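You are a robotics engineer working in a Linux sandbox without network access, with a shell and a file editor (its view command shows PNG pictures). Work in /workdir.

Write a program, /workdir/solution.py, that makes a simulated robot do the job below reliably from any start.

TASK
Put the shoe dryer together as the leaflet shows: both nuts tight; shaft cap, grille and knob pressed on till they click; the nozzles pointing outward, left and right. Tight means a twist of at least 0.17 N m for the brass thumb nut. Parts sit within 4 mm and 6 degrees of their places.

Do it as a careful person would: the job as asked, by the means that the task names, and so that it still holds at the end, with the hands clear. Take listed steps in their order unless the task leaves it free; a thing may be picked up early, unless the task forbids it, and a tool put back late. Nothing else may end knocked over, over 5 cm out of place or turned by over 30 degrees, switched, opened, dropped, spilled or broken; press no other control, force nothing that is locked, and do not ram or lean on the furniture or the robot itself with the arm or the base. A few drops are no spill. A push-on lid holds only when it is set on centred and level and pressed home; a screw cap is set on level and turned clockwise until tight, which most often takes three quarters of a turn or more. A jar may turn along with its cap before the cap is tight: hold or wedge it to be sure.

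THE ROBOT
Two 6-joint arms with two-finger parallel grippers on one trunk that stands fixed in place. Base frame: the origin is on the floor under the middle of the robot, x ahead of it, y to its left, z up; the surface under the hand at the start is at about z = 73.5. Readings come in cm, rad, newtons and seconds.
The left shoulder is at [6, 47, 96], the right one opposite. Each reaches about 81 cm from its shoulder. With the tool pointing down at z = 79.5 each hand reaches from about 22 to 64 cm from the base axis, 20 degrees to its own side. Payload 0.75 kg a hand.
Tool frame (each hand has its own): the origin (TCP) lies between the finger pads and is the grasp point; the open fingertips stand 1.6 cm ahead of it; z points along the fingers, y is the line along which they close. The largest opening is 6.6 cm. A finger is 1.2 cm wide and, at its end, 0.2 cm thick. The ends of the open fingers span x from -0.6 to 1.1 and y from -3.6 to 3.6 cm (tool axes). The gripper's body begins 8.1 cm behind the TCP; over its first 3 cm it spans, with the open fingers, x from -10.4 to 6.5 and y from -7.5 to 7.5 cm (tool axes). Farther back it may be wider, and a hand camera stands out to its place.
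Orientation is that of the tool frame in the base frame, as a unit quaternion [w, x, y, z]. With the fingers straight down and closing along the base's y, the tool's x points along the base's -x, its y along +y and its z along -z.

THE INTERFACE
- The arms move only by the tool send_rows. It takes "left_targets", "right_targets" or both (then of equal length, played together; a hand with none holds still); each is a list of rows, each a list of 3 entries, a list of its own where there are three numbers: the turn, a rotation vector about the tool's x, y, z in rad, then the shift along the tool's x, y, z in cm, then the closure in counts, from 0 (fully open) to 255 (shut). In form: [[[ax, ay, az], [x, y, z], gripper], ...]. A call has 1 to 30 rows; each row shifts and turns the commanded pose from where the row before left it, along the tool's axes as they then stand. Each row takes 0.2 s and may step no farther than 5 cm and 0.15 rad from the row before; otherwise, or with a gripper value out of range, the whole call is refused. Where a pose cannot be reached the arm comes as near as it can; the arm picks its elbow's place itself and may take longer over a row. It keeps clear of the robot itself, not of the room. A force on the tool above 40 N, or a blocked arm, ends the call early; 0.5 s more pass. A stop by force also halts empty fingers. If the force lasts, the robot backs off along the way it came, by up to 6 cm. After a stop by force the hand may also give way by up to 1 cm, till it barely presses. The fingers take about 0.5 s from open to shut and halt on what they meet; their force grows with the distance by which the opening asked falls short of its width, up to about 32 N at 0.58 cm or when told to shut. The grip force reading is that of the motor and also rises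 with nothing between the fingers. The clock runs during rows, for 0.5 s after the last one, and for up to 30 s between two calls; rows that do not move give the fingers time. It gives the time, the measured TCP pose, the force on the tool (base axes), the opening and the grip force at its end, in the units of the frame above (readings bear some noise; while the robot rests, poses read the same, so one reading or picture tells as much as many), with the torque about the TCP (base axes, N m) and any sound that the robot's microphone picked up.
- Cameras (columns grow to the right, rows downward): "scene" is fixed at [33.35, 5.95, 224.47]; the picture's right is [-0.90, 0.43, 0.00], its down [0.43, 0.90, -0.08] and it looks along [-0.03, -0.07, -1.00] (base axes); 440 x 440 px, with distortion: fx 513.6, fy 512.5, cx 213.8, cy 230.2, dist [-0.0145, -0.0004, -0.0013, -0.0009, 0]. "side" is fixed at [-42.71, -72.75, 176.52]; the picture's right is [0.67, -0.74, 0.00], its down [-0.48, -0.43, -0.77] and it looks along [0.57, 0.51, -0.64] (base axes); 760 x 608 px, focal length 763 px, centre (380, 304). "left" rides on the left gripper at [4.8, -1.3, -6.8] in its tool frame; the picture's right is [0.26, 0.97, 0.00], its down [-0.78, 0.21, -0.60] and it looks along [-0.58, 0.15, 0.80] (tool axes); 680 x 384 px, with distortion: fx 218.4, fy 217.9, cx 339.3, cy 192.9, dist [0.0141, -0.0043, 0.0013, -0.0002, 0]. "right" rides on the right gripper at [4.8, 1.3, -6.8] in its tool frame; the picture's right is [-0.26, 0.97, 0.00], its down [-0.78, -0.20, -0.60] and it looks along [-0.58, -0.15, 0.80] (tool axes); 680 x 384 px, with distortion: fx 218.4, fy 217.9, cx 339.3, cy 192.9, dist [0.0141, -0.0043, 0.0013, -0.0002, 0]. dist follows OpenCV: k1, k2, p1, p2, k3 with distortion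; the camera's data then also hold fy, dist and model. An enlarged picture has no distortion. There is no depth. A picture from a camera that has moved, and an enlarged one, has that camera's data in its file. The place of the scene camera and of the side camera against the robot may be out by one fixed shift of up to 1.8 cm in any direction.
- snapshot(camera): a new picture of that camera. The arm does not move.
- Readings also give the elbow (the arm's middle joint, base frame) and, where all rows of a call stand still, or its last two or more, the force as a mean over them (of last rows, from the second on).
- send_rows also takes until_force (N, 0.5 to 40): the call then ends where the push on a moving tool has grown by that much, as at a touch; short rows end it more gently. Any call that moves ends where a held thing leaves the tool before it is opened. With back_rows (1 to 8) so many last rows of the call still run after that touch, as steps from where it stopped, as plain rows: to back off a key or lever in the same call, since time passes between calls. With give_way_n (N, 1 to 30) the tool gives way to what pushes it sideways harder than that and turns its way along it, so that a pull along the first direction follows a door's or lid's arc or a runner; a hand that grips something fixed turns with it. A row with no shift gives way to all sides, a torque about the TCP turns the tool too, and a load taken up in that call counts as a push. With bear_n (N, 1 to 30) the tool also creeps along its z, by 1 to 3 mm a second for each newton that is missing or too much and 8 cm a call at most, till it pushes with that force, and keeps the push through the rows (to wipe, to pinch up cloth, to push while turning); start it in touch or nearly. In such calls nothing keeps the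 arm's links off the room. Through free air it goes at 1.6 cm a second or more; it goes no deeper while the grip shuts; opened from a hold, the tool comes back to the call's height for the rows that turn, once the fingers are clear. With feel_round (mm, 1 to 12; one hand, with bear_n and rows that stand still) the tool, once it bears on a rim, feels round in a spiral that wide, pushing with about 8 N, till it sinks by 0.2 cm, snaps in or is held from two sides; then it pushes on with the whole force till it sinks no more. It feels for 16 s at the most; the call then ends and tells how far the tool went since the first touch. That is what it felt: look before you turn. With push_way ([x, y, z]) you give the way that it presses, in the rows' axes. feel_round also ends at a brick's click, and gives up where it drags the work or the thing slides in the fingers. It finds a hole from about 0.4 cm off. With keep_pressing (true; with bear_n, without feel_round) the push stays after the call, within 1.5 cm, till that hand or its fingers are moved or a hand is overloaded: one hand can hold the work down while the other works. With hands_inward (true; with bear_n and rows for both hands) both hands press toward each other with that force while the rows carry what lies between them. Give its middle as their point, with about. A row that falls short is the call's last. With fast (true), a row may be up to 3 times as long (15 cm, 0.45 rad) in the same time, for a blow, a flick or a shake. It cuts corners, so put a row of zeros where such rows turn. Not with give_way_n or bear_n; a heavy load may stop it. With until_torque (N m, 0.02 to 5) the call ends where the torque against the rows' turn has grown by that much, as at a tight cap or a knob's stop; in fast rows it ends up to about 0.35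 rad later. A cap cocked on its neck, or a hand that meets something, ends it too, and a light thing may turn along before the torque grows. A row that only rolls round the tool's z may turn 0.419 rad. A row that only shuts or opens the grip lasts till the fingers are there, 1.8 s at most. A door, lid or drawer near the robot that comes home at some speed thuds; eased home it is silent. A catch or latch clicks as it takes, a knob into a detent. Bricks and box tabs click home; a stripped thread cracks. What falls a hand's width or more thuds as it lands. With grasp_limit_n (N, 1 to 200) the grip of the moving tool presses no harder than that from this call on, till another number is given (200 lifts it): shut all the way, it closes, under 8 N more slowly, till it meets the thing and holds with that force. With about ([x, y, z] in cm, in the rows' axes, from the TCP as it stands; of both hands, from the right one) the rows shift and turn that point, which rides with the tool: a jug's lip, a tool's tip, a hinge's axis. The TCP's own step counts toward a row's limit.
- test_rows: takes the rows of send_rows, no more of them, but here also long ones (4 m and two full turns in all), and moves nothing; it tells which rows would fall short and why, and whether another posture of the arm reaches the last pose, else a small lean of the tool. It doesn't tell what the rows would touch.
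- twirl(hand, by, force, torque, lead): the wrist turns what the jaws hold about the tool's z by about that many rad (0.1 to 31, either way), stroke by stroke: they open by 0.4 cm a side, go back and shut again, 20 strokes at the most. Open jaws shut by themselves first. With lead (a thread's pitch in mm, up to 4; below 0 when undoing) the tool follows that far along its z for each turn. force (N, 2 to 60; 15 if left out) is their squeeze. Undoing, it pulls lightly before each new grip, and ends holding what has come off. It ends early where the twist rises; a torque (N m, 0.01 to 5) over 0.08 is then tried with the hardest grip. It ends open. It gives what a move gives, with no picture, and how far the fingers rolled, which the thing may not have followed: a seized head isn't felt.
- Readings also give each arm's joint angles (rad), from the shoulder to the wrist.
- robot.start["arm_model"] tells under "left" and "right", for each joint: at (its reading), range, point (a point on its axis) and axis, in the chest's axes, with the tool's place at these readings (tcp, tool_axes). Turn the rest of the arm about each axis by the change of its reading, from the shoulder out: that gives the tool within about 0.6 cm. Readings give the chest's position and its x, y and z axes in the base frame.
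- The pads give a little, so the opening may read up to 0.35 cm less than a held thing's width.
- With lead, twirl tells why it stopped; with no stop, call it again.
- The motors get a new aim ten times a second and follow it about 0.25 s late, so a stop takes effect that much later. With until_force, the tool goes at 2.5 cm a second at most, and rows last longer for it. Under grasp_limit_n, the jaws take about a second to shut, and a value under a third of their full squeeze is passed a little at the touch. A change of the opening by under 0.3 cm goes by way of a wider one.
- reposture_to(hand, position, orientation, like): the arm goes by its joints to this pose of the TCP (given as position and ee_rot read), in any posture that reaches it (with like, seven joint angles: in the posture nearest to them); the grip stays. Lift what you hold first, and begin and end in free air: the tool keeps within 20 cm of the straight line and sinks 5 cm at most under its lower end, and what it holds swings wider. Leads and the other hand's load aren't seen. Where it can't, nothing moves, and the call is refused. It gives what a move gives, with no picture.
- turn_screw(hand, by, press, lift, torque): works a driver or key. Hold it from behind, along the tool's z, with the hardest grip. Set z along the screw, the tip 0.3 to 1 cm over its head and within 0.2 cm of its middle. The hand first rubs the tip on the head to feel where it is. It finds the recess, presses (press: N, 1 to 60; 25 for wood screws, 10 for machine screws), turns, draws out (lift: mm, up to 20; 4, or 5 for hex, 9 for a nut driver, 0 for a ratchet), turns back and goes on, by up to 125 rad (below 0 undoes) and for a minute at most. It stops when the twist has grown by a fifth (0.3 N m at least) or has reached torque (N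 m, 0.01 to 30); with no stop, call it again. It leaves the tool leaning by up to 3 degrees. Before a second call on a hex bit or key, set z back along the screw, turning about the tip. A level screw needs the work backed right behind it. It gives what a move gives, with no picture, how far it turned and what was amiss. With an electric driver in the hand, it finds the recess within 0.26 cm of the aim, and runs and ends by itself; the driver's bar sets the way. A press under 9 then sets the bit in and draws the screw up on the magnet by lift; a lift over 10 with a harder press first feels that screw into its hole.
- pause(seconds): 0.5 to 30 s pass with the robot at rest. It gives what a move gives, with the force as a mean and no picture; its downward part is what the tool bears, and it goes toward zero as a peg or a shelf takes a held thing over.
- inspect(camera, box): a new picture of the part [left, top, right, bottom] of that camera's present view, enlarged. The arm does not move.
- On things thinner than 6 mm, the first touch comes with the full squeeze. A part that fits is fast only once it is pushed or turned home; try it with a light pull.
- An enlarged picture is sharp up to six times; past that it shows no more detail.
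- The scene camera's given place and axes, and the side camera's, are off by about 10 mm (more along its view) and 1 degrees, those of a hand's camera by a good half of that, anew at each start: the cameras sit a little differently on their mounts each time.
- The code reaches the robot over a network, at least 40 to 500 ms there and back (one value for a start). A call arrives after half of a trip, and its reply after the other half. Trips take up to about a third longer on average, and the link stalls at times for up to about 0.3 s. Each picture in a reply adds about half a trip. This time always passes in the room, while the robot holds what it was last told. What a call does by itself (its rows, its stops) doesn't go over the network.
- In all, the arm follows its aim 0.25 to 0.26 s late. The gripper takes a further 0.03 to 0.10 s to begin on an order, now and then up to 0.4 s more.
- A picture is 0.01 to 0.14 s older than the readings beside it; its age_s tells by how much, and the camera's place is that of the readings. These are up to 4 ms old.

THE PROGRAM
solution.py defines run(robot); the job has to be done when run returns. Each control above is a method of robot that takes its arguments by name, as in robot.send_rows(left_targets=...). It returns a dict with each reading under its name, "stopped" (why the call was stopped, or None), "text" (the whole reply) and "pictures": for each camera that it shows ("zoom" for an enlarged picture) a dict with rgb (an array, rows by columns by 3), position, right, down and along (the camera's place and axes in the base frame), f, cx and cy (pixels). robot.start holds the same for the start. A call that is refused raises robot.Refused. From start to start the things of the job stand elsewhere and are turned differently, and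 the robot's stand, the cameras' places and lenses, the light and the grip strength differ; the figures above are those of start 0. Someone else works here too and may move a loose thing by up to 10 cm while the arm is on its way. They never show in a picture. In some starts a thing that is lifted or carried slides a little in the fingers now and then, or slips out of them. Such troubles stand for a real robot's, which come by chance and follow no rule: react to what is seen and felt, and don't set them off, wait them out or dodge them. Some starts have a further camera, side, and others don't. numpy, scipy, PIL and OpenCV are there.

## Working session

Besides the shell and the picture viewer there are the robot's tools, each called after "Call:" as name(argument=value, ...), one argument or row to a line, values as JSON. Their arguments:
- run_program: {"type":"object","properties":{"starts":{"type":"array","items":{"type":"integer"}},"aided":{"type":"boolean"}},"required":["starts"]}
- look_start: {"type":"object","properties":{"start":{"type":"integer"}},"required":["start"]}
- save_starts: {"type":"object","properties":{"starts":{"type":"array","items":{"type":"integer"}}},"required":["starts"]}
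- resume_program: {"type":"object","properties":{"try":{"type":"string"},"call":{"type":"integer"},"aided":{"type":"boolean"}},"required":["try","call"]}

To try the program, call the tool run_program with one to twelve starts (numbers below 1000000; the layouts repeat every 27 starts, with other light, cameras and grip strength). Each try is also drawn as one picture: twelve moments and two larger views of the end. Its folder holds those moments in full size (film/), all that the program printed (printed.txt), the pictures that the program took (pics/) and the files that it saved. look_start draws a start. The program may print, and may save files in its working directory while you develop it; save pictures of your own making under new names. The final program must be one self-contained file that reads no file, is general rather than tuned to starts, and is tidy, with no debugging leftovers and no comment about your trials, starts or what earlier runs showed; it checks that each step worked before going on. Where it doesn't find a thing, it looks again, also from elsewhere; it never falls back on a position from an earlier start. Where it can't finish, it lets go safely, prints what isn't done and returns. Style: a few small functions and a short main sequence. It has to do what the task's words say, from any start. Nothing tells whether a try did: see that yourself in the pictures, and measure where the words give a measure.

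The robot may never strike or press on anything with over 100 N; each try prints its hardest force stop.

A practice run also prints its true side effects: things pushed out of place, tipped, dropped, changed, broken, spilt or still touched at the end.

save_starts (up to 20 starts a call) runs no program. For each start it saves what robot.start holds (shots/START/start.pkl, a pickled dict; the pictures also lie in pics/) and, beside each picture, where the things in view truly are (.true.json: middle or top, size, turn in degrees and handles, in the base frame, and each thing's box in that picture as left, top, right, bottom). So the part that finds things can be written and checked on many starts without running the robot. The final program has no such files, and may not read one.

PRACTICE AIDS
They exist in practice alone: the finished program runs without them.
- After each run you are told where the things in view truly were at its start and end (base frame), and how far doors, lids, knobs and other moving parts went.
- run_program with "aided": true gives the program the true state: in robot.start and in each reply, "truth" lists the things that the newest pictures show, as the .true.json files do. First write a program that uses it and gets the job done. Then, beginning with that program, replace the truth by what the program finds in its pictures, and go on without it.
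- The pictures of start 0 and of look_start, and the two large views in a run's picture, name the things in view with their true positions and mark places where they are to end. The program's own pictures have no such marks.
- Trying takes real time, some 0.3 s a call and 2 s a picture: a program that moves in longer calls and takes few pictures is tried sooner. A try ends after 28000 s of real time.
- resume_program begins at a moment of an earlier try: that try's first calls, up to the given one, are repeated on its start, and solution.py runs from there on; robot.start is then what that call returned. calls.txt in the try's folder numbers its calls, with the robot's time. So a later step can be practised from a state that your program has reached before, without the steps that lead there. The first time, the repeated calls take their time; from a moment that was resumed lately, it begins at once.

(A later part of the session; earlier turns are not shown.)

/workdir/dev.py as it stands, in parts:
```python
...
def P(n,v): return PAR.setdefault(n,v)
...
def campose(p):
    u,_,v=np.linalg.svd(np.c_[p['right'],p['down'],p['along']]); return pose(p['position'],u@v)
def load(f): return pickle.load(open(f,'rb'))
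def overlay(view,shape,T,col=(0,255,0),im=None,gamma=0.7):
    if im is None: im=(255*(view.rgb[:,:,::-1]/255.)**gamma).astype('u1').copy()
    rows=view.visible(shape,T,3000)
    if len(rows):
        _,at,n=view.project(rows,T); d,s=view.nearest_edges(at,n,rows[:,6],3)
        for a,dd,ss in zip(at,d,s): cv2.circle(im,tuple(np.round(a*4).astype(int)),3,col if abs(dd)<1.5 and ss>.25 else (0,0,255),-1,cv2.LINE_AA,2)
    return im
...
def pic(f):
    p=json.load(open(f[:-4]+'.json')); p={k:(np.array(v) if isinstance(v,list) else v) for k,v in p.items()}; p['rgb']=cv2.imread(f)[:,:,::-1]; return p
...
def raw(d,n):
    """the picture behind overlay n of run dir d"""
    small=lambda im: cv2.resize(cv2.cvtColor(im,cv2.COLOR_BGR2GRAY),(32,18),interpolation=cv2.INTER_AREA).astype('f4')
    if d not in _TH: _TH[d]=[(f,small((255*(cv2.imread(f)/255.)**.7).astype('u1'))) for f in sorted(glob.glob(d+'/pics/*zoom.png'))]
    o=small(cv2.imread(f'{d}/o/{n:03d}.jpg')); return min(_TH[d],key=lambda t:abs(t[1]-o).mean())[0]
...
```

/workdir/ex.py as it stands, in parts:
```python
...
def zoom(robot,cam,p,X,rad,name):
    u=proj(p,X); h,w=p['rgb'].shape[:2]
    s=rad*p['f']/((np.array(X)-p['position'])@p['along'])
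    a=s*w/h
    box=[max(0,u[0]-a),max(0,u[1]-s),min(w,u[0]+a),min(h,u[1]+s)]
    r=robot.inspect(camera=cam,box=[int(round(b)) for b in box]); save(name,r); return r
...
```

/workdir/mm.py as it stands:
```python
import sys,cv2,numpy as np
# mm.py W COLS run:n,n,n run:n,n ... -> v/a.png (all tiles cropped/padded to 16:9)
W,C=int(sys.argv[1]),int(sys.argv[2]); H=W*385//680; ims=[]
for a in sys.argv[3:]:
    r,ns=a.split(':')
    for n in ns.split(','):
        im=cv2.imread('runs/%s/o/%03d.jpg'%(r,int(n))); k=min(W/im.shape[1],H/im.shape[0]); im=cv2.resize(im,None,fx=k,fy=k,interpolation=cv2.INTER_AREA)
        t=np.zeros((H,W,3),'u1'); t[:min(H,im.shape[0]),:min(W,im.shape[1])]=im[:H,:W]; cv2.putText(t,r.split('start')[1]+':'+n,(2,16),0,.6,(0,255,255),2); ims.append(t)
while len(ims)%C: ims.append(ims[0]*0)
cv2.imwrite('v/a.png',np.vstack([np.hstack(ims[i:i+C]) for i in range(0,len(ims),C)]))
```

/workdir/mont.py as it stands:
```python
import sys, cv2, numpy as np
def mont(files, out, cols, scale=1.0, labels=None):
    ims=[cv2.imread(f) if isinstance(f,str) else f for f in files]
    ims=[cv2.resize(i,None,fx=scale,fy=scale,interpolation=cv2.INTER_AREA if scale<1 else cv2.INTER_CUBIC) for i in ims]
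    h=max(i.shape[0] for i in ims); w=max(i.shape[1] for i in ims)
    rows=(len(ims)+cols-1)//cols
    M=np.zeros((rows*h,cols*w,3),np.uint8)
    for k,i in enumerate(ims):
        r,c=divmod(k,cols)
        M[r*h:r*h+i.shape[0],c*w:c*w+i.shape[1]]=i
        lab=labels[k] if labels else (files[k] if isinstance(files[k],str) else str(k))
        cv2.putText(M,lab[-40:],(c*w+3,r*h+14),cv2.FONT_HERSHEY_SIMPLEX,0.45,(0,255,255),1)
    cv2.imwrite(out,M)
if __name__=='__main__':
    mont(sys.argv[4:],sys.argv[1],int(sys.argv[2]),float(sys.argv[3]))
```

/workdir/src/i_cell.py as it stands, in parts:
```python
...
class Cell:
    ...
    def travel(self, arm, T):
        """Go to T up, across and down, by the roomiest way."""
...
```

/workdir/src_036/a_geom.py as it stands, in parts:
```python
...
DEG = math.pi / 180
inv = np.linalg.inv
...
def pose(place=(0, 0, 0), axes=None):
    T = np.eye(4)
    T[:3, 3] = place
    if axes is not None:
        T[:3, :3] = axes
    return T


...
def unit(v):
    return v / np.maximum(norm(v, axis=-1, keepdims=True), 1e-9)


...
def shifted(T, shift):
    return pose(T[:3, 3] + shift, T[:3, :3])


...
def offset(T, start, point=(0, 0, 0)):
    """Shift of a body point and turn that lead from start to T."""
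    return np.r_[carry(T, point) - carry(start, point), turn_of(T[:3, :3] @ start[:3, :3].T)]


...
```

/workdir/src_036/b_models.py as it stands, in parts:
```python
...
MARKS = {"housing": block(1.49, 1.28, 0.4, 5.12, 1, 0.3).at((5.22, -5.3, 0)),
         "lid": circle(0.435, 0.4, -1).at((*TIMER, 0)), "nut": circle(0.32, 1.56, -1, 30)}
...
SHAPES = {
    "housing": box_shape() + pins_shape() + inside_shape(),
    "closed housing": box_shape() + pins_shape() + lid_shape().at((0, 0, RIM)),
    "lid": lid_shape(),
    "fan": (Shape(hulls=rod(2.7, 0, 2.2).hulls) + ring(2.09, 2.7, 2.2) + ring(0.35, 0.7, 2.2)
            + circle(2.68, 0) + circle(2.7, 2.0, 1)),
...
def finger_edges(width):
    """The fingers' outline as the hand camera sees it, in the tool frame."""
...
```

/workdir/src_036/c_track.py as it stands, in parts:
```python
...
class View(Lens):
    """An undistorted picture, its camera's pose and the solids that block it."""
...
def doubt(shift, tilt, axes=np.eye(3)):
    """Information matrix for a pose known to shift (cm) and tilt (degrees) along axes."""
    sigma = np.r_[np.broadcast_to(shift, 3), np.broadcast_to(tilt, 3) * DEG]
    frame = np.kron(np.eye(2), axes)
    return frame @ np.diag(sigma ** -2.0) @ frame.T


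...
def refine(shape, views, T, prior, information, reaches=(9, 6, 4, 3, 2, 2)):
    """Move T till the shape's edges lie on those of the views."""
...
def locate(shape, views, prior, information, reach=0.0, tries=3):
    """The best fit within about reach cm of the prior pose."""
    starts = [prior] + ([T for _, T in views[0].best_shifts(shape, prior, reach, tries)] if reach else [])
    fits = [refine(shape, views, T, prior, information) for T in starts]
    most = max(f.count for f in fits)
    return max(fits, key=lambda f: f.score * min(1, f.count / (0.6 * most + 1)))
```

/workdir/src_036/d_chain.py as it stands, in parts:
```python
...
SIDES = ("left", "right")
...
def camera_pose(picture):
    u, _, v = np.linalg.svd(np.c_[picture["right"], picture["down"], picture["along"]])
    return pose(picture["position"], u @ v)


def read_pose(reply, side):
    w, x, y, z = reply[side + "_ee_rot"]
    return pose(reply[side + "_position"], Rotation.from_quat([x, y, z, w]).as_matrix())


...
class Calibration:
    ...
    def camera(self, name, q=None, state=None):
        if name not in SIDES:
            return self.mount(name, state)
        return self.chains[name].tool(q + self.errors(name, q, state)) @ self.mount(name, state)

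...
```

```bash
cd /workdir; cat > t73.py <<'E'
from dev import *
cv2.setNumThreads(1)
dirs=sorted(glob.glob('runs/03[57]_start*'))[int(sys.argv[1])::2]
for d in dirs:
    L=open(d+'/log.txt').read()
    ns=[int(n) for n in re.findall(r'MOVE nut.*\n(?:  travel.*\n)*  track nut.*\n +\[o(\d+)\]',L)]
    ns+=[n+1 for n in ns]+[int(n) for n in re.findall(r'track nut.*\n +\[o(\d+)\].*\n  FINAL',L)]
    out=[]
    for n in sorted(ns):
        p=pic(raw(d,n)); v=View(p,campose(p)); S=SHAPES['nut']
        ray=unit(v.camera[:3,:3]@np.r_[(v.size/2-v.centre)/v.f,1])
        fit=max((locate(S,[v],pose(v.eye+ray*r-S.middle),doubt(2,5),1.5) for r in(10.5,12,13.5,15)),key=lambda f:f.score)
        h=refine(MARKS['nut'],[v],fit.T,fit.T,doubt(0.08,0.1),(3,2)).score
        out.append('%d:%.2f/%.2f'%(n,fit.score,h))
    print(d,' '.join(out),flush=True)
E
(timeout 500 python t73.py 0 & timeout 500 python t73.py 1; wait); grep -n -B3 -A40 "found nut.* -[01]\.[0-9]*$" runs/035_start208/log.txt | grep -v "\[o\|lower\|ease" | cut -c1-170 | head -60; nproc
```

```text
runs/035_start191 6:0.77/0.90 7:0.75/0.89 11:0.74/0.86 12:0.74/0.88 21:0.63/0.86 22:0.48/0.23 23:0.48/0.19 32:0.79/0.92 33:0.79/0.92 42:0.66/0.83
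runs/035_start189 6:0.72/0.92 7:0.69/0.92 11:0.72/0.92 12:0.69/0.92 21:0.64/0.92 22:0.73/0.94 23:0.65/0.87 27:0.17/0.01 28:0.73/0.94 30:0.47/0.00 31:0.39/0.02 34:0.47/0.00 35:0.73/0.94
runs/035_start195 6:0.64/0.66 7:0.56/0.48 11:0.77/0.89 12:0.78/0.89 21:0.64/0.81
runs/035_start208 6:0.52/0.00 7:0.52/0.00 11:0.13/0.07 12:0.07/0.06 14:0.71/0.89 15:0.69/0.89 24:0.72/0.78 27:0.35/0.05 28:0.35/0.00 31:0.29/0.27 32:0.26/0.25 36:0.24/0.28 37:0.26/0.11 46:0.35/0.72
runs/037_start242 28:0.65/0.84 29:0.66/0.76 38:0.68/0.85 60:0.62/0.56 61:0.56/0.43 70:0.62/0.72
runs/035_start194 6:0.14/0.04 7:0.25/0.05 9:0.48/0.03 10:0.61/0.00 10:0.61/0.00 11:0.62/0.00 11:0.62/0.00 12:0.58/0.00 16:0.68/0.95 17:0.67/0.90 58:0.78/0.92 59:0.78/0.89 100:0.80/0.89 101:0.73/0.87 142:0.79/0.88 143:0.74/0.85 184:0.72/0.90 185:0.70/0.86 226:0.65/0.92 227:0.60/0.90 268:0.80/0.90 269:0.77/0.86 310:0.68/0.83 311:0.63/0.78 352:0.75/0.82 353:0.73/0.78 394:0.68/0.88 395:0.64/0.84
runs/037_start248 11:0.57/0.51 12:0.57/0.59 39:0.62/0.78 40:0.60/0.71 49:0.68/0.90 71:0.75/0.83 72:0.75/0.90 81:0.74/0.84
runs/035_start196 6:0.66/0.90 7:0.64/0.90 11:0.66/0.91 12:0.66/0.90 27:0.60/0.93 28:0.64/0.91 29:0.67/0.92
runs/037_start253 34:0.72/0.94 35:0.61/0.87 44:0.66/0.73 59:0.68/0.94 60:0.64/0.90 69:0.69/0.90
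runs/037_start219 6:0.72/0.94 7:0.73/0.93 34:0.74/0.91 35:0.64/0.86 44:0.75/0.81 60:0.67/0.85 61:0.72/0.87 70:0.65/0.83
runs/037_start261 11:0.63/0.78 12:0.59/0.81 26:0.74/0.88 27:0.69/0.85 49:0.60/0.62 50:0.64/0.79 59:0.64/0.78 75:0.67/0.75 76:0.64/0.75 85:0.51/0.16
runs/037_start269 24:0.72/0.95 25:0.71/0.95 34:0.73/0.94 55:0.64/0.83 56:0.59/0.94 65:0.71/0.77
runs/037_start244 6:0.75/0.90 7:0.73/0.88 39:0.66/0.91 40:0.61/0.86 49:0.66/0.86 66:0.54/0.00 67:0.53/0.02 88:0.56/0.03
runs/037_start252 24:0.63/0.62 25:0.32/0.19 80:0.58/0.35 81:0.29/0.26 90:0.22/0.01 103:0.73/0.87 104:0.23/0.03 116:0.33/0.03
runs/037_start257 33:0.65/0.85 34:0.63/0.79 43:0.70/0.94 60:0.68/0.92 61:0.66/0.91 70:0.72/0.94
runs/037_start265 
118-  housing 0.6 915 [ 0.04 -0.03  0.  ] [-0.01 -0.    0.11]
120-  found lid 0.6 [42.82 38.66 73.5 ] 1.0
121:  found nut 0.47 [51.99 14.1  74.69] -0.0
123-MOVE nut left False 16.2 [51.41 13.62 75.59] [-0.2  -0.16 -0.97] [55.3  49.1  74.69]
124-  travel left [52.2  14.26 80.36] risk 1.3 29
125-  track nut 0.48 164 0.48 [ 0.51 -0.21  0.34] [-0.35  0.45 -0.55]
127-  track nut 0.45 163 0.45 [ 0.02 -0.   -0.15] [-0.32  0.41  0.27]
131-Trouble: the fingers do not get round the nut
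132-  travel left [ 24.  66. 106.] risk 1.7 28
133-  housing 0.6 915 [ 0.04 -0.03  0.  ] [-0.01 -0.    0.11]
135-  found lid 0.6 [42.82 38.66 73.5 ] 1.0
137-MOVE nut left False 14.7 [51.91 13.39 75.75] [-0.01 -0.01 -1.  ] [55.3 49.1 73.9]
138-  travel left [51.97 13.44 80.69] risk 1.5 31
139-  track nut 0.55 167 0.55 [-0.34 -0.24  0.14] [-0.52  0.65  0.09]
141-  track nut 0.52 166 0.52 [-0.04  0.03 -0.26] [ 0.02 -0.03 -0.14]
144-  at pick [-0.03 -0.08  0.08]
145-  hold 0.6 163 2.39 [ 0.03 -0.11 -0.23 -0.   -2.42  0.16]
147-  travel left [55.4  49.1  77.99] risk 1.9 43
148-  hold 0.64 163 2.39 [ 0.01 -0.01 -0.03 -0.   -0.3   0.12]
159-  track nut 0.59 166 0.59 [ 0.13 -0.06 -0.02] [-0.01 -0.02  1.01]
161-MOVE nut left True 3.7 [56.69 49.82 75.59] [-0.01 -0.03 -1.  ] [33.69  6.41 80.7 ]
2
```

```bash
cd /workdir; rm -f v/a.png; python mm.py 380 4 035_start191:22,23 035_start189:30,34 035_start208:6,27,31 035_start194:10 037_start261:85 037_start252:24,25,80,81,90,104,116; grep -v "\[o\|lower\|  found" runs/037_start252/log.txt | cut -c1-170 | head -90
```

```text
left fingers 0.85 [-0.72  0.   -0.76]
left fingers 0.88 [ 0.01  0.   -0.04]
right fingers 0.74 [-1.38  0.48  2.6 ]
right fingers 0.72 [-0.03  0.05  0.05]
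  travel right [ 45.05  -9.39 101.86] risk 0.9 25
  housing 0.61 876 [ 1.22 -2.03 -1.05] [-1.68  0.22 -0.88]
  travel right [45.98 -8.88 97.02] risk 0.6 17
  housing 0.63 961 [ 0.14 -0.43 -0.32] [ 0.87  0.17 -0.23]
  travel right [ 24. -66. 106.] risk 0.9 25
  travel left [37.18  0.77 95.02] risk 1.1 32
  housing 0.63 937 [-1.15 -2.45  0.32] [-3.18  2.16 -1.72]
  travel left [40.94  4.24 95.02] risk 0.6 17
  housing 0.63 931 [ 0.65 -0.11  0.51] [-0.84 -0.93  0.22]
  travel left [40.64  4.41 95.02] risk 0.6 16
  housing 0.64 916 [-0.04 -0.11  0.29] [-0.31 -0.17 -0.03]
  travel left [ 24.  66. 106.] risk 1.2 34
  housing 0.65 937 [-0.    0.    0.01] [-0.    0.01 -0.02]
  AUDIT filter [28.3 37.9 76.5] 0 1.2
  AUDIT pot [31.8 25.7 75.6] 0 1.3
SITE [45.54 -4.22 73.7 ] [29.54 -2.22 73.7 ]
MOVE fan right False 2.6 [26.96  1.26 75.4 ] [ 0. -0. -1.] [ 36.1 -53.3  73.5]
  travel right [26.96  1.26 80.3 ] risk 1.2 35
  track fan 0.61 266 0.61 [ 0.13 -0.37  0.13] [-0.66 -0.3   0.15]
  track fan 0.7 267 0.7 [-0.01  0.05 -0.22] [ 0.46 -0.12  1.76]
   ease 1.61 left 0.96 [-2.4 -3.9  0.4] stopped in row 4 (right hand): the force
   ease 0.96 left 0.9 [1.2 2.9 4.9] stopped in row 2 (right hand): the force
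Trouble: the fingers do not get round the fan
  travel right [ 24. -66. 106.] risk 1.2 35
  housing 0.65 937 [-0.    0.    0.01] [-0.    0.01 -0.02]
  AUDIT filter [28.3 37.9 76.5] 0 1.2
  AUDIT pot [31.8 25.7 75.6] 0 1.3
MOVE fan right False 2.8 [27.81  0.78 75.42] [ 0.01 -0.   -1.  ] [ 36.1 -53.3  73.5]
  travel right [27.78  0.8  80.32] risk 1.2 35
  track fan 0.65 261 0.65 [ 0.6   0.23 -0.02] [-0.19  0.74 -1.77]
  track fan 0.64 265 0.64 [-0.08 -0.11 -0.09] [-0.28  0.27 -0.09]
   ease 1.35 left 0.96 [-1.9 -2.4  1.2] stopped in row 3 (right hand): the force
   ease 0.96 left 0.93 [-1.1 -1.2  4.1] stopped in row 2 (right hand): the force
Trouble: the fingers do not get round the fan
  travel right [ 24. -66. 106.] risk 1.2 34
  housing 0.65 937 [-0.    0.    0.01] [ 0.    0.01 -0.02]
  AUDIT filter [28.3 37.9 76.5] 0 1.2
  AUDIT pot [31.8 25.7 75.6] 0 1.3
MOVE fan right False 2.8 [28.24  1.28 75.44] [-0.01 -0.01 -1.  ] [ 36.1 -53.3  73.5]
  travel right [28.28  1.33 80.34] risk 1.2 35
  track fan 0.79 263 0.79 [-0.32  0.34 -0.03] [-0.21 -0.48  3.56]
  track fan 0.75 269 0.75 [-0.03 -0.06 -0.01] [-0.21 -0.05  0.48]
   ease 1.2 left 0.89 [ 0.9 -0.7  3.6] stopped in row 3 (right hand): the force
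   ease 0.89 left 0.91 [ 0.8 -0.4  1.9] stopped in row 2 (right hand): the force
Trouble: the fingers do not get round the fan
  travel right [ 24. -66. 106.] risk 1.2 35
  housing 0.65 937 [-0.    0.    0.01] [-0.    0.01 -0.02]
  AUDIT pot [31.8 25.7 75.6] 0 1.3
MOVE pot right False 3.0 [ 22.68 -11.61  77.  ] [-0. -0. -1.] [ 32.9 -48.5  73.5]
  travel right [ 22.68 -11.61  82.3 ] risk 1.2 35
  track pot 0.73 128 0.73 [ 0.47 -0.45 -0.23] [ 0.17 -0.36 -0.38]
  track pot 0.73 128 0.73 [-0.04  0.01 -0.05] [0.01 0.01 0.05]
   ease 1.25 left 0.07 [0.5 1.4 1. ] None
  at pick [0.   0.02 0.07]
  hold 0.61 119 3.82 [-0.04  0.35 -0.02  0.05  0.13  0.  ]
  travel right [ 33.19 -48.91  80.05] risk 1.0 30
  hold 0.74 118 3.82 [ 0.    0.   -0.    0.35 -0.42 -0.  ]
  track pot 0.76 127 0.76 [-0.16 -0.07 -0.05] [-0.56  0.33  0.74]
MOVE nut right False 3.8 [33.28 -7.92 75.45] [ 0. -0. -1.] [ 40.9 -53.3  73.5]
  travel right [33.28 -7.92 79.66] risk 1.0 29
  track nut 0.64 143 0.64 [ 0.37 -0.47  0.02] [-0.11 -0.02  0.01]
  track nut 0.51 143 0.51 [0.1  0.03 0.08] [0.12 0.   0.02]
   ease 1.32 left 0.55 [ 0.1 -1.   0.5] stopped in row 3 (right hand): the force
   ease 0.55 left 0.57 [-0.3 -1.   1. ] stopped in row 2 (right hand): the force
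  at pick [-0.13 -0.12  0.54]
  hold 0.43 116 2.33 [-0.06  0.51  0.21 -0.19  0.7   0.01]
  travel right [ 40.39 -53.29  79.19] risk 2.2 56
  hold 0.65 114 2.28 [ 0.08  0.04 -0.06  0.51  0.82 -0.02]
  track nut 0.65 142 0.65 [-0.06  0.03 -0.  ] [ 0.09 -0.04  0.13]
MOVE fan right False 4.8 [26.89  0.91 75.4 ] [-0. -0. -1.] [ 28.1 -24.5  73.5]
  travel right [26.89  0.91 80.3 ] risk 2.8 59
  track fan 0.68 266 0.68 [ 0.38 -0.58  0.08] [ 0.29 -0.22  0.  ]
  track fan 0.69 266 0.69 [-0.02  0.03 -0.11] [0.18 0.1  0.53]
   ease 2.28 left 0.87 [-0.9 -2.6 -0.5] stopped in row 5 (right hand): the force
   ease 0.87 left 0.84 [-0.3  1.2  5.1] stopped in row 2 (right hand): the force
Trouble: the fingers do not get round the fan
  travel right [ 24. -66. 106.] risk 1.2 35
  housing 0.65 937 [-0.    0.    0.01] [-0.    0.01 -0.02]
  AUDIT pot [31.8 25.7 75.6] 0 1.3
MOVE knob right False 4.9 [ 34.82 -15.41  75.55] [ 0.  0. -1.] [ 28.1 -24.5  73.5]
  travel right [ 34.82 -15.41  79.45] risk 1.2 32
  track knob 0.77 122 0.77 [ 0.99  0.25 -0.36] [-0.32  0.1  -0.01]
  track knob 0.69 120 0.69 [-0.03  0.05  0.06] [-0.24  0.14 -0.14]
   ease 1.29 left 0.8 [-1.1 -1.1  5.5] stopped in row 3 (right hand): the force
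   ease 0.8 left 0.8 [-1.8 -2.2  4.3] stopped in row 2 (right hand): the force
Trouble: the fingers do not get round the knob
```

View /workdir/v/a.png

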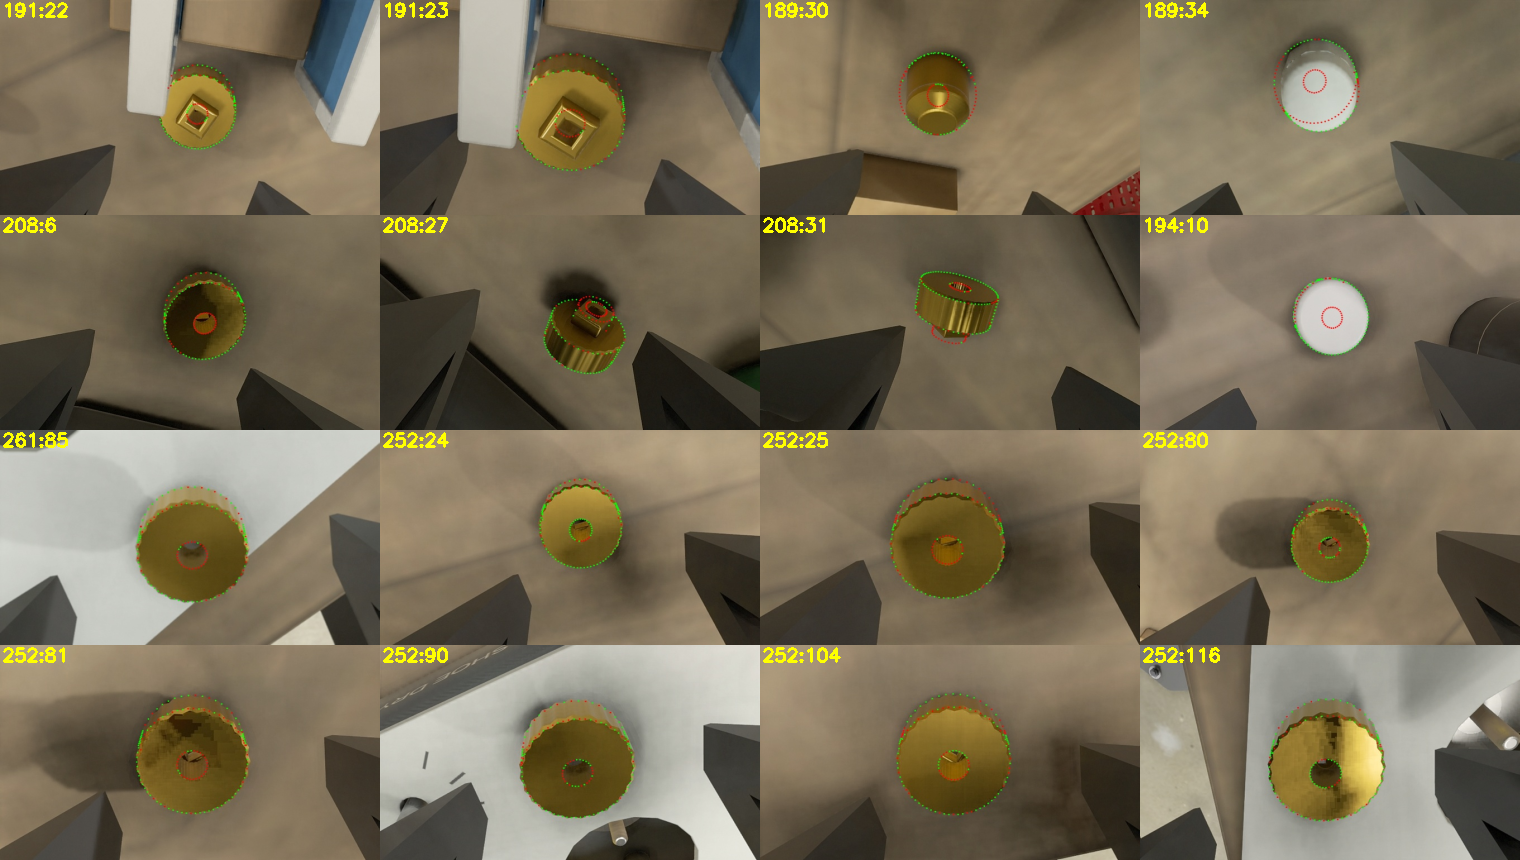

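```bash
cd /workdir; for f in runs/03[0-7]_*/log.txt; do echo -n "$(echo $f | cut -d/ -f2) "; grep "^left fingers\|^right fingers" $f | head -4 | sed 's/ fingers//;s/left/L/;s/right/R/' | awk 'NR%2==1{printf "%s ",$0} NR%2==0{printf "-> %s | ",$2}'; echo; done | tr -s ' '; ls runs/037_start252/pics | head; sed -n '/^class Calibration/,$p' src/d_chain.py
```

```text
030_start29 L 0.88 [ 0.5 -0.37 0.35] -> 0.9 | R 0.91 [ 0.71 -0.22 -0.44] -> 0.93 | 
030_start34 L 0.89 [-1.01 -0.35 0.35] -> 0.91 | R 0.93 [-0.26 0.04 0.83] -> 0.93 | 
030_start36 L 0.88 [ 0.55 -0.04 -0.6 ] -> 0.9 | R 0.93 [ 0.81 0.89 -0.51] -> 0.92 | 
030_start38 L 0.86 [ 0.29 -0.79 -0.73] -> 0.9 | R 0.92 [ 0.1 0.15 -0.82] -> 0.92 | 
030_start40 L 0.88 [ 0.19 0.03 -0. ] -> 0.91 | R 0.92 [-0.07 -0.39 -0.05] -> 0.93 | 
030_start41 L 0.85 [ 0.92 -0.12 -0.31] -> 0.84 | R 0.89 [-0.12 0.14 0.12] -> 0.91 | 
030_start43 L 0.83 [0.29 0.28 0.05] -> 0.81 | R 0.91 [ 0.21 0.46 -0.97] -> 0.91 | 
030_start49 L 0.82 [ 0.35 0.71 -0.5 ] -> 0.84 | R 0.93 [ 0.01 -0.04 -0.7 ] -> 0.93 | 
030_start52 L 0.83 [ 0.74 0. -0.6 ] -> 0.86 | R 0.86 [-0.15 -0.33 0.34] -> 0.85 | 
030_start55 L 0.87 [ 0.31 -0.66 -0.04] -> 0.86 | R 0.91 [-0.54 0.7 0.53] -> 0.91 | 
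031_start57 L 0.87 [-0.19 -0.21 -0.07] -> 0.87 | R 0.93 [ 0.45 0.38 -0.41] -> 0.92 | 
031_start61 L 0.87 [-0.92 -0.15 0.91] -> 0.89 | R 0.91 [-0.08 -0.72 0.42] -> 0.93 | 
031_start65 L 0.89 [ 0.47 -0.22 0.19] -> 0.9 | R 0.89 [-1.01 0.66 0.27] -> 0.92 | 
031_start67 L 0.88 [ 0.51 -0.54 -0.27] -> 0.88 | R 0.89 [-0.09 -0.13 -0.59] -> 0.91 | 
031_start74 L 0.88 [-0.83 -0.29 1.44] -> 0.88 | R 0.92 [0.01 0.61 0.33] -> 0.93 | 
031_start78 L 0.84 [-0.41 -0.76 -0.81] -> 0.84 | R 0.92 [-0.14 0.23 -0.08] -> 0.93 | 
032_start156 L 0.88 [-0.2 -0.25 0.93] -> 0.89 | R 0.94 [ 0.4 -0.58 -0.9 ] -> 0.94 | 
032_start158 L 0.84 [ 0.25 0.54 -0.5 ] -> 0.85 | R 0.92 [ 0.5 -0.42 0.44] -> 0.93 | 
032_start159 L 0.84 [-0.23 -0.06 0.24] -> 0.85 | R 0.92 [ 0.36 0.52 -0.7 ] -> 0.92 | 
032_start81 L 0.8 [-0.09 0.1 0.23] -> 0.8 | R 0.95 [ 0.22 0.36 -0.56] -> 0.94 | 
032_start84 L 0.85 [ 0.37 -0.31 0.14] -> 0.85 | R 0.93 [0.88 0.16 0.19] -> 0.92 | 
032_start86 L 0.88 [-0.44 -0.33 -0.25] -> 0.9 | R 0.93 [ 0.26 -0.54 -0.55] -> 0.93 | 
032_start87 L 0.89 [-0.13 0.06 0.14] -> 0.9 | R 0.94 [ 0.27 0.24 -1.21] -> 0.93 | 
032_start91 L 0.88 [ 1.19 0.3 -0.3 ] -> 0.89 | R 0.89 [ 0.78 0.6 -0.08] -> 0.93 | 
032_start93 L 0.82 [-0.58 -0.32 0.34] -> 0.8 | R 0.92 [ 0.41 -0.42 -0.86] -> 0.92 | 
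032_start96 L 0.86 [-0.11 -0.3 -0.08] -> 0.87 | R 0.9 [-0.96 -0.39 1.13] -> 0.91 | 
032_start98 L 0.84 [ 0.3 0.82 -0.8 ] -> 0.85 | R 0.9 [ 0.04 -0.21 -0.61] -> 0.92 | 
032_start99 L 0.78 [ 1.04 -0.34 -1.23] -> 0.78 | R 0.86 [ 0.67 -0.24 -0.45] -> 0.88 | 
033_start103 L 0.85 [-0.22 -0.12 -0.32] -> 0.88 | R 0.85 [ 0.33 0.63 -0.22] -> 0.88 | 
033_start106 L 0.85 [ 0.45 -0.07 -0.21] -> 0.89 | R 0.94 [ 0.55 -0.66 -0.68] -> 0.94 | 
033_start81 L 0.8 [-0.09 0.1 0.23] -> 0.79 | R 0.95 [ 0.22 0.36 -0.56] -> 0.94 | 
033_start83 L 0.88 [ 0.29 0.43 -0.73] -> 0.89 | R 0.91 [0.43 0.26 0.33] -> 0.93 | 
033_start86 L 0.88 [-0.44 -0.33 -0.26] -> 0.89 | R 0.93 [ 0.26 -0.54 -0.55] -> 0.93 | 
033_start88 L 0.87 [-0.66 -0.03 0.25] -> 0.86 | R 0.91 [-0. 0.06 0.02] -> 0.92 | 
033_start91 L 0.88 [ 1.19 0.3 -0.3 ] -> 0.88 | R 0.89 [ 0.78 0.6 -0.07] -> 0.93 | 
033_start94 L 0.88 [-0.4 -0.2 -0.27] -> 0.89 | R 0.89 [-0.62 -0.34 0.27] -> 0.92 | 
033_start95 L 0.86 [ 0.84 0.15 -0.57] -> 0.85 | R 0.89 [-0.67 -0.69 0.57] -> 0.91 | 
033_start97 L 0.85 [-0.31 -0.11 0.68] -> 0.83 | R 0.9 [-0.59 -0.23 0.51] -> 0.91 | 
033_start98 L 0.83 [ 0.3 0.82 -0.8 ] -> 0.85 | R 0.89 [ 0.04 -0.21 -0.61] -> 0.91 | 
033_start99 L 0.78 [ 1.04 -0.34 -1.23] -> 0.78 | R 0.87 [ 0.67 -0.24 -0.45] -> 0.88 | 
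034_start103 L 0.85 [-0.22 -0.12 -0.32] -> 0.88 | R 0.85 [ 0.33 0.63 -0.22] -> 0.88 | 
034_start163 L 0.86 [ 0.01 -0.04 -0.25] -> 0.87 | R 0.93 [-0. -0.1 -0.66] -> 0.92 | 
034_start165 L 0.85 [ 0.15 -0.08 0.2 ] -> 0.87 | R 0.91 [-0.12 0.39 -0.14] -> 0.9 | 
034_start166 L 0.87 [-0.19 -0.07 0.66] -> 0.87 | R 0.88 [-0.27 -0.28 -0.14] -> 0.89 | 
034_start170 L 0.87 [-0.26 0.2 1.5 ] -> 0.88 | R 0.91 [-0.74 -0.04 -0.19] -> 0.9 | 
034_start171 L 0.87 [ 0.31 0.03 -1.2 ] -> 0.9 | R 0.81 [-0.38 -0.36 1.26] -> 0.78 | 
034_start173 L 0.85 [ 0.13 -0.02 -0.21] -> 0.89 | R 0.94 [ 0.38 0.41 -0.26] -> 0.94 | 
034_start181 L 0.9 [ 0.31 0.52 -0.88] -> 0.9 | R 0.91 [-0.82 0.03 1.19] -> 0.93 | 
034_start182 L 0.76 [-0.56 -0.63 0.47] -> 0.78 | R 0.93 [ 1.23 0.33 -0.65] -> 0.93 | 
034_start186 L 0.88 [ 0.02 -0.32 0.19] -> 0.88 | R 0.92 [-0.84 -0.4 0.66] -> 0.9 | 
034_start188 L 0.89 [-0.87 -0.06 0.6 ] -> 0.88 | R 0.93 [ 0.28 0.6 -0.27] -> 0.94 | 
034_start99 L 0.77 [ 1.04 -0.34 -1.23] -> 0.76 | R 0.86 [ 0.67 -0.24 -0.45] -> 0.88 | 
035_start189 L 0.89 [ 0.13 -0.2 0.48] -> 0.89 | R 0.9 [ 0.12 -0.49 -0.33] -> 0.92 | 
035_start191 L 0.9 [ 0.57 -0.45 -0.58] -> 0.91 | R 0.89 [ 0.58 0.36 -0.62] -> 0.92 | 
035_start194 L 0.89 [-0.12 -0.28 -0.01] -> 0.91 | R 0.93 [ 0.04 -0.76 -0.02] -> 0.93 | 
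035_start195 L 0.9 [ 0.79 0.14 -0.22] -> 0.9 | R 0.9 [-0.57 1.01 0.65] -> 0.91 | 
035_start196 L 0.88 [-0.68 0.15 0.69] -> 0.88 | R 0.91 [ 0.56 -0.42 -0.24] -> 0.92 | 
035_start208 L 0.92 [-0.04 0.24 -0.37] -> 0.93 | R 0.92 [ 0.23 -0.17 -0.54] -> 0.93 | 
036_start103 L 0.85 [-0.22 -0.12 -0.32] -> 0.87 | R 0.85 [ 0.33 0.63 -0.22] -> 0.88 | 
036_start182 L 0.76 [-0.56 -0.63 0.47] -> 0.78 | R 0.93 [ 1.23 0.34 -0.65] -> 0.93 | 
036_start194 L 0.89 [-0.12 -0.28 -0.01] -> 0.91 | R 0.93 [ 0.04 -0.76 -0.02] -> 0.93 | 
036_start217 L 0.89 [-1.12 0.1 1.19] -> 0.89 | R 0.91 [ 0.21 0.43 -0.19] -> 0.9 | 
036_start219 L 0.84 [ 0.16 0.14 -0.38] -> 0.84 | R 0.91 [-0.17 0.16 -0.55] -> 0.92 | 
036_start225 L 0.89 [ 0.46 0.09 -0.79] -> 0.91 | R 0.84 [ 0.51 -0.34 -0.17] -> 0.8 | 
036_start229 L 0.85 [ 0.15 0.43 -0.06] -> 0.85 | R 0.91 [-0.69 0.11 1.11] -> 0.92 | 
036_start230 L 0.87 [ 0.13 -0. 0.01] -> 0.88 | R 0.91 [ 0.45 -0.1 -0.11] -> 0.91 | 
036_start232 L 0.83 [ 0.55 0.41 -0.75] -> 0.81 | R 0.9 [-0.07 -0.1 0.08] -> 0.91 | 
036_start235 L 0.91 [-0.61 -0.36 0.09] -> 0.91 | R 0.89 [-0.76 0.08 -0.15] -> 0.9 | 
036_start241 L 0.86 [-0.35 0.18 1.01] -> 0.86 | R 0.91 [ 0.49 -0.33 -0.45] -> 0.88 | 
036_start242 L 0.82 [-0.53 0.15 0.52] -> 0.78 | R 0.86 [-0.88 0.13 0.2 ] -> 0.85 | 
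037_start219 L 0.84 [ 0.16 0.14 -0.39] -> 0.84 | R 0.91 [-0.17 0.16 -0.55] -> 0.92 | 
037_start242 L 0.82 [-0.53 0.15 0.52] -> 0.79 | R 0.86 [-0.88 0.13 0.2 ] -> 0.85 | 
037_start244 L 0.89 [-0.77 -0.54 0.17] -> 0.91 | R 0.88 [-0.11 -0.44 -0.09] -> 0.88 | 
037_start248 L 0.86 [ 0.73 0.12 -0.29] -> 0.89 | R 0.89 [-0.2 -0.09 -0.46] -> 0.91 | 
037_start252 L 0.85 [-0.72 0. -0.76] -> 0.88 | R 0.74 [-1.38 0.48 2.6 ] -> 0.72 | 
037_start253 L 0.86 [-0.24 -0.57 0.17] -> 0.86 | R 0.87 [-0.52 0.07 0.68] -> 0.89 | 
037_start257 L 0.84 [ 0.35 -0.1 -0.9 ] -> 0.85 | R 0.91 [0.2 0.47 0.88] -> 0.92 | 
037_start261 L 0.82 [ 0.79 0.15 -1.19] -> 0.83 | R 0.88 [0.21 0.06 0.5 ] -> 0.9 | 
037_start265 L 0.87 [-0.62 -0.36 0.53] -> 0.88 | R 0.89 [ 0. -0.11 -0.06] -> 0.91 | 
037_start269 L 0.88 [ 0.07 -0.12 -0.03] -> 0.9 | R 0.92 [-0.39 0.43 0.89] -> 0.93 | 
000_left.json
000_left.png
000_right.json
000_right.png
000_scene.json
000_scene.png
000_side.json
000_side.png
008_zoom.json
008_zoom.png
class Calibration:
    """A Kalman filter for the joints' errors, the cameras' mounts and the housing's place."""

    SLOTS = {"left": 0, "right": 15, "scene": 30}

    def __init__(self, start):
        self.chains = {side: Chain(start, side) for side in SIDES}
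        self.mounts = {name: camera_pose(picture) for name, picture in start["pictures"].items()}
        for side in SIDES:
            self.mounts[side] = inv(read_pose(start, side)) @ self.mounts[side]
        self.forget()

    def forget(self):
        arm = np.r_[0.6, 0.6, 0.9, np.array([0.7] * 3 + [1.3, 0.7, 0.7, 3.2, 2.5, 4.5, 0.4, 0.5, 0.4]) * DEG]
        fixed = [1.2] * 3 + [1.2 * DEG] * 3
        self.state, self.cover = np.zeros(39), np.diag(np.r_[arm, arm, fixed, 9, 9, 1] ** 2)
        self.cover[[6, 9, 21, 24], [9, 6, 24, 21]] = -0.7 * arm[6] * arm[9]
        self.settled = False

    def errors(self, side, q, state=None):
        """How far the joints truly lie from their readings: zero errors and sag."""
        x = (self.state if state is None else state)[self.SLOTS[side] + 6:]
        pitch = q[1] + q[2]
        sag = (0, x[6] * math.sin(q[1] + 0.2), x[7] * math.sin(pitch), 0, x[8] * math.sin(pitch + q[4]), 0)
        return x[:6] + sag

    def mount(self, name, state=None):
        x = (self.state if state is None else state)[self.SLOTS[name]:]
        return self.mounts[name] @ pose(x[:3], turn(x[3:6]))

    def camera(self, name, q=None, state=None):
        if name not in SIDES:
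            return self.mount(name, state)
        return self.chains[name].tool(q + self.errors(name, q, state)) @ self.mount(name, state)

    def housing(self, state=None):
        x, y, yaw = (self.state if state is None else state)[-3:]
        return flat(x, y, TABLE + FEET, yaw)

    def doubt_housing(self, shift, yaw, T=None):
        if T is not None:
            self.state[-3:] = *T[:2, 3], yaw_of(T)
        self.cover[-3:, -3:] += np.diag([shift ** 2, shift ** 2, yaw ** 2])

    def update(self, miss, cover, most=np.inf):
        """Take in a measurement whose miss(state) should be zero, unless it is too unlikely."""
        x = self.state.copy()
        for _ in range(2):
            here = miss(x)
            J = np.array([miss(x + d) - here for d in np.eye(len(x)) * 1e-5]).T / 1e-5
            news, spread = J @ (x - self.state) - here, J @ self.cover @ J.T + cover
            surprise = math.sqrt(news @ np.linalg.solve(spread, news))
            gain = self.cover @ J.T @ inv(spread + cover * max(0, surprise - 3.5) ** 2)
            x = self.state + gain @ news
        if surprise < most:
            self.state, self.cover = x, self.cover - gain @ J @ self.cover
        return surprise < most

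    def see_housing(self, name, q, view, fit):
        """Take in a sighting of the housing; once all is settled, one that does not fit means that it has slid."""
        def miss(x):
            return offset(self.camera(name, q, x) @ inv(view.camera) @ fit.T, self.housing(x), fit.middle)

        cover = 4 * fit.cover + inv(doubt(0.04, 0.12))
        if not self.update(miss, cover, 4 if self.settled else np.inf):
            self.doubt_housing(1.0, 3 * DEG)
            self.update(miss, cover)

    def see_fingers(self, side, view, fit):
        seen = inv(view.camera) @ fit.T
        self.update(lambda x: offset(self.mount(side, x) @ seen, np.eye(4), fit.middle),
                    4 * fit.cover + inv(doubt(0.02, 0.15)))
```

```bash
cd /workdir; head -14 runs/037_start252/calls.txt | cut -c1-120; ls runs/037_start252/pics | sed -n 9,20p; cat > t74.py <<'E'
from dev import *
cv2.setNumThreads(1)
def finger_views(d):
    fs=sorted(glob.glob(d+'/pics/*zoom.png'))[:4]
    return [pic(f) for f in fs]
d=sys.argv[1]; P=finger_views(d); st=load(d+'/over0.pkl')['start']; ims=[]
for side,p in zip(SIDES,P[::2]):
    mount=inv(read_pose(st,side))@camera_pose(pic(d+f'/pics/000_{side}.png'))
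    view=View(p,mount); shape=finger_edges(6.6); tool=np.eye(4)
    fits=[locate(shape,[view],shifted(tool,k*view.camera[:3,2]),doubt(.6,.8),1.5) for k in np.arange(-7,10)*.5]
    for k,f in zip(np.arange(-7,10)*.5,fits): print(side,k,round(f.score,2),offset(f.T,tool,(0,0,1.6))*np.r_[1,1,1,[1/DEG]*3])
    f=max(fits,key=lambda f:f.score); ims.append(overlay(view,shape,f.T))
    v2=View(P[1+2*(side=='right')],mount); ims.append(overlay(v2,shape,f.T))
ims=[cv2.resize(i,(816,462)) for i in ims]
cv2.imwrite('v/a.png',np.vstack([np.hstack(ims[:2]),np.hstack(ims[2:])]))
E
rm -f v/a.png; python t74.py runs/037_start252
```

```text
1 2.1 s send_rows
2 8.8 s send_rows
3 9.9 s send_rows
4 11.2 s send_rows
5 15.7 s send_rows
6 15.8 s inspect
7 16.4 s inspect
8 16.9 s inspect
9 17.4 s inspect
10 17.7 s inspect
11 18.0 s inspect
12 18.2 s inspect
13 18.5 s inspect
14 18.7 s inspect
008_zoom.json
008_zoom.png
009_zoom.json
009_zoom.png
010_zoom.json
010_zoom.png
011_zoom.json
011_zoom.png
012_zoom.json
012_zoom.png
013_zoom.json
013_zoom.png
left -3.5 0.45 [ 2.35  0.76 -3.73  0.05  0.14 -0.16]
left -3.0 0.5 [ 1.51 -0.41 -1.98 -0.17  0.34 -0.67]
left -2.5 0.55 [ 1.41 -0.22 -1.62 -0.18  0.25 -0.17]
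left -2.0 0.64 [ 1.31 -0.01 -1.22  0.22  0.35  0.57]
left -1.5 0.64 [ 1.31 -0.01 -1.22  0.22  0.34  0.56]
left -1.0 0.67 [ 1.1   0.22 -0.78  0.07  0.43 -0.11]
left -0.5 0.66 [ 1.17  0.24 -0.44  0.08  0.35  0.03]
left 0.0 0.85 [0.72 0.04 0.77 0.17 0.3  0.2 ]
left 0.5 0.85 [0.72 0.04 0.77 0.17 0.3  0.19]
left 1.0 0.85 [0.72 0.04 0.77 0.16 0.29 0.19]
left 1.5 0.57 [ 0.39 -0.14  1.76  0.32 -0.24 -0.53]
left 2.0 0.31 [-2.31 -1.07  1.23  0.23  0.22  0.12]
left 2.5 0.47 [-0.03 -0.31  2.86  0.32 -0.03  0.03]
left 3.0 0.32 [-2.31 -1.17  3.88  0.25 -0.06 -0.14]
left 3.5 0.39 [-0.72  1.73  4.63 -0.19  0.05 -0.24]
left 4.0 0.41 [-0.76  1.77  4.74 -0.14  0.07 -0.24]
left 4.5 0.39 [-0.92  1.81  4.17 -0.2   0.11 -0.02]
right -3.5 0.44 [ 1.67  0.36 -3.22 -0.28  0.12  0.65]
right -3.0 0.74 [ 1.32  0.53 -2.63 -0.59  0.58 -1.39]
right -2.5 0.5 [ 1.44  0.6  -2.01 -0.11  0.6   0.24]
right -2.0 0.43 [ 1.03  0.99 -1.94  0.08  0.34 -0.26]
right -1.5 0.66 [ 1.28  0.49 -2.57  0.14  0.04 -1.26]
right -1.0 0.6 [ 0.81  0.71 -1.06  0.27  0.09 -0.35]
right -0.5 0.47 [ 0.47  1.3  -0.31 -0.4   0.24 -0.01]
right 0.0 0.45 [-0.25 -0.24  0.64  0.19  0.12  0.02]
right 0.5 0.45 [-0.25 -0.25  0.66  0.23  0.07 -0.04]
right 1.0 0.52 [-0.14 -0.29  1.35  0.24 -0.13 -0.37]
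right 1.5 0.52 [-0.15 -0.29  1.36  0.27 -0.17 -0.39]
right 2.0 0.36 [-0.68 -0.66  1.44  0.19  0.11 -0.06]
right 2.5 0.37 [-0.95 -0.92  1.94  0.21  0.05 -0.14]
right 3.0 0.37 [-0.98 -0.96  2.05  0.25  0.02 -0.19]
right 3.5 0.32 [-1.15 -1.17  2.81  0.12  0.12 -0.02]
right 4.0 0.32 [-1.34 -1.37  3.29  0.13  0.13  0.04]
right 4.5 0.37 [-3.49 -2.75  2.77  0.08  0.11  0.01]
```

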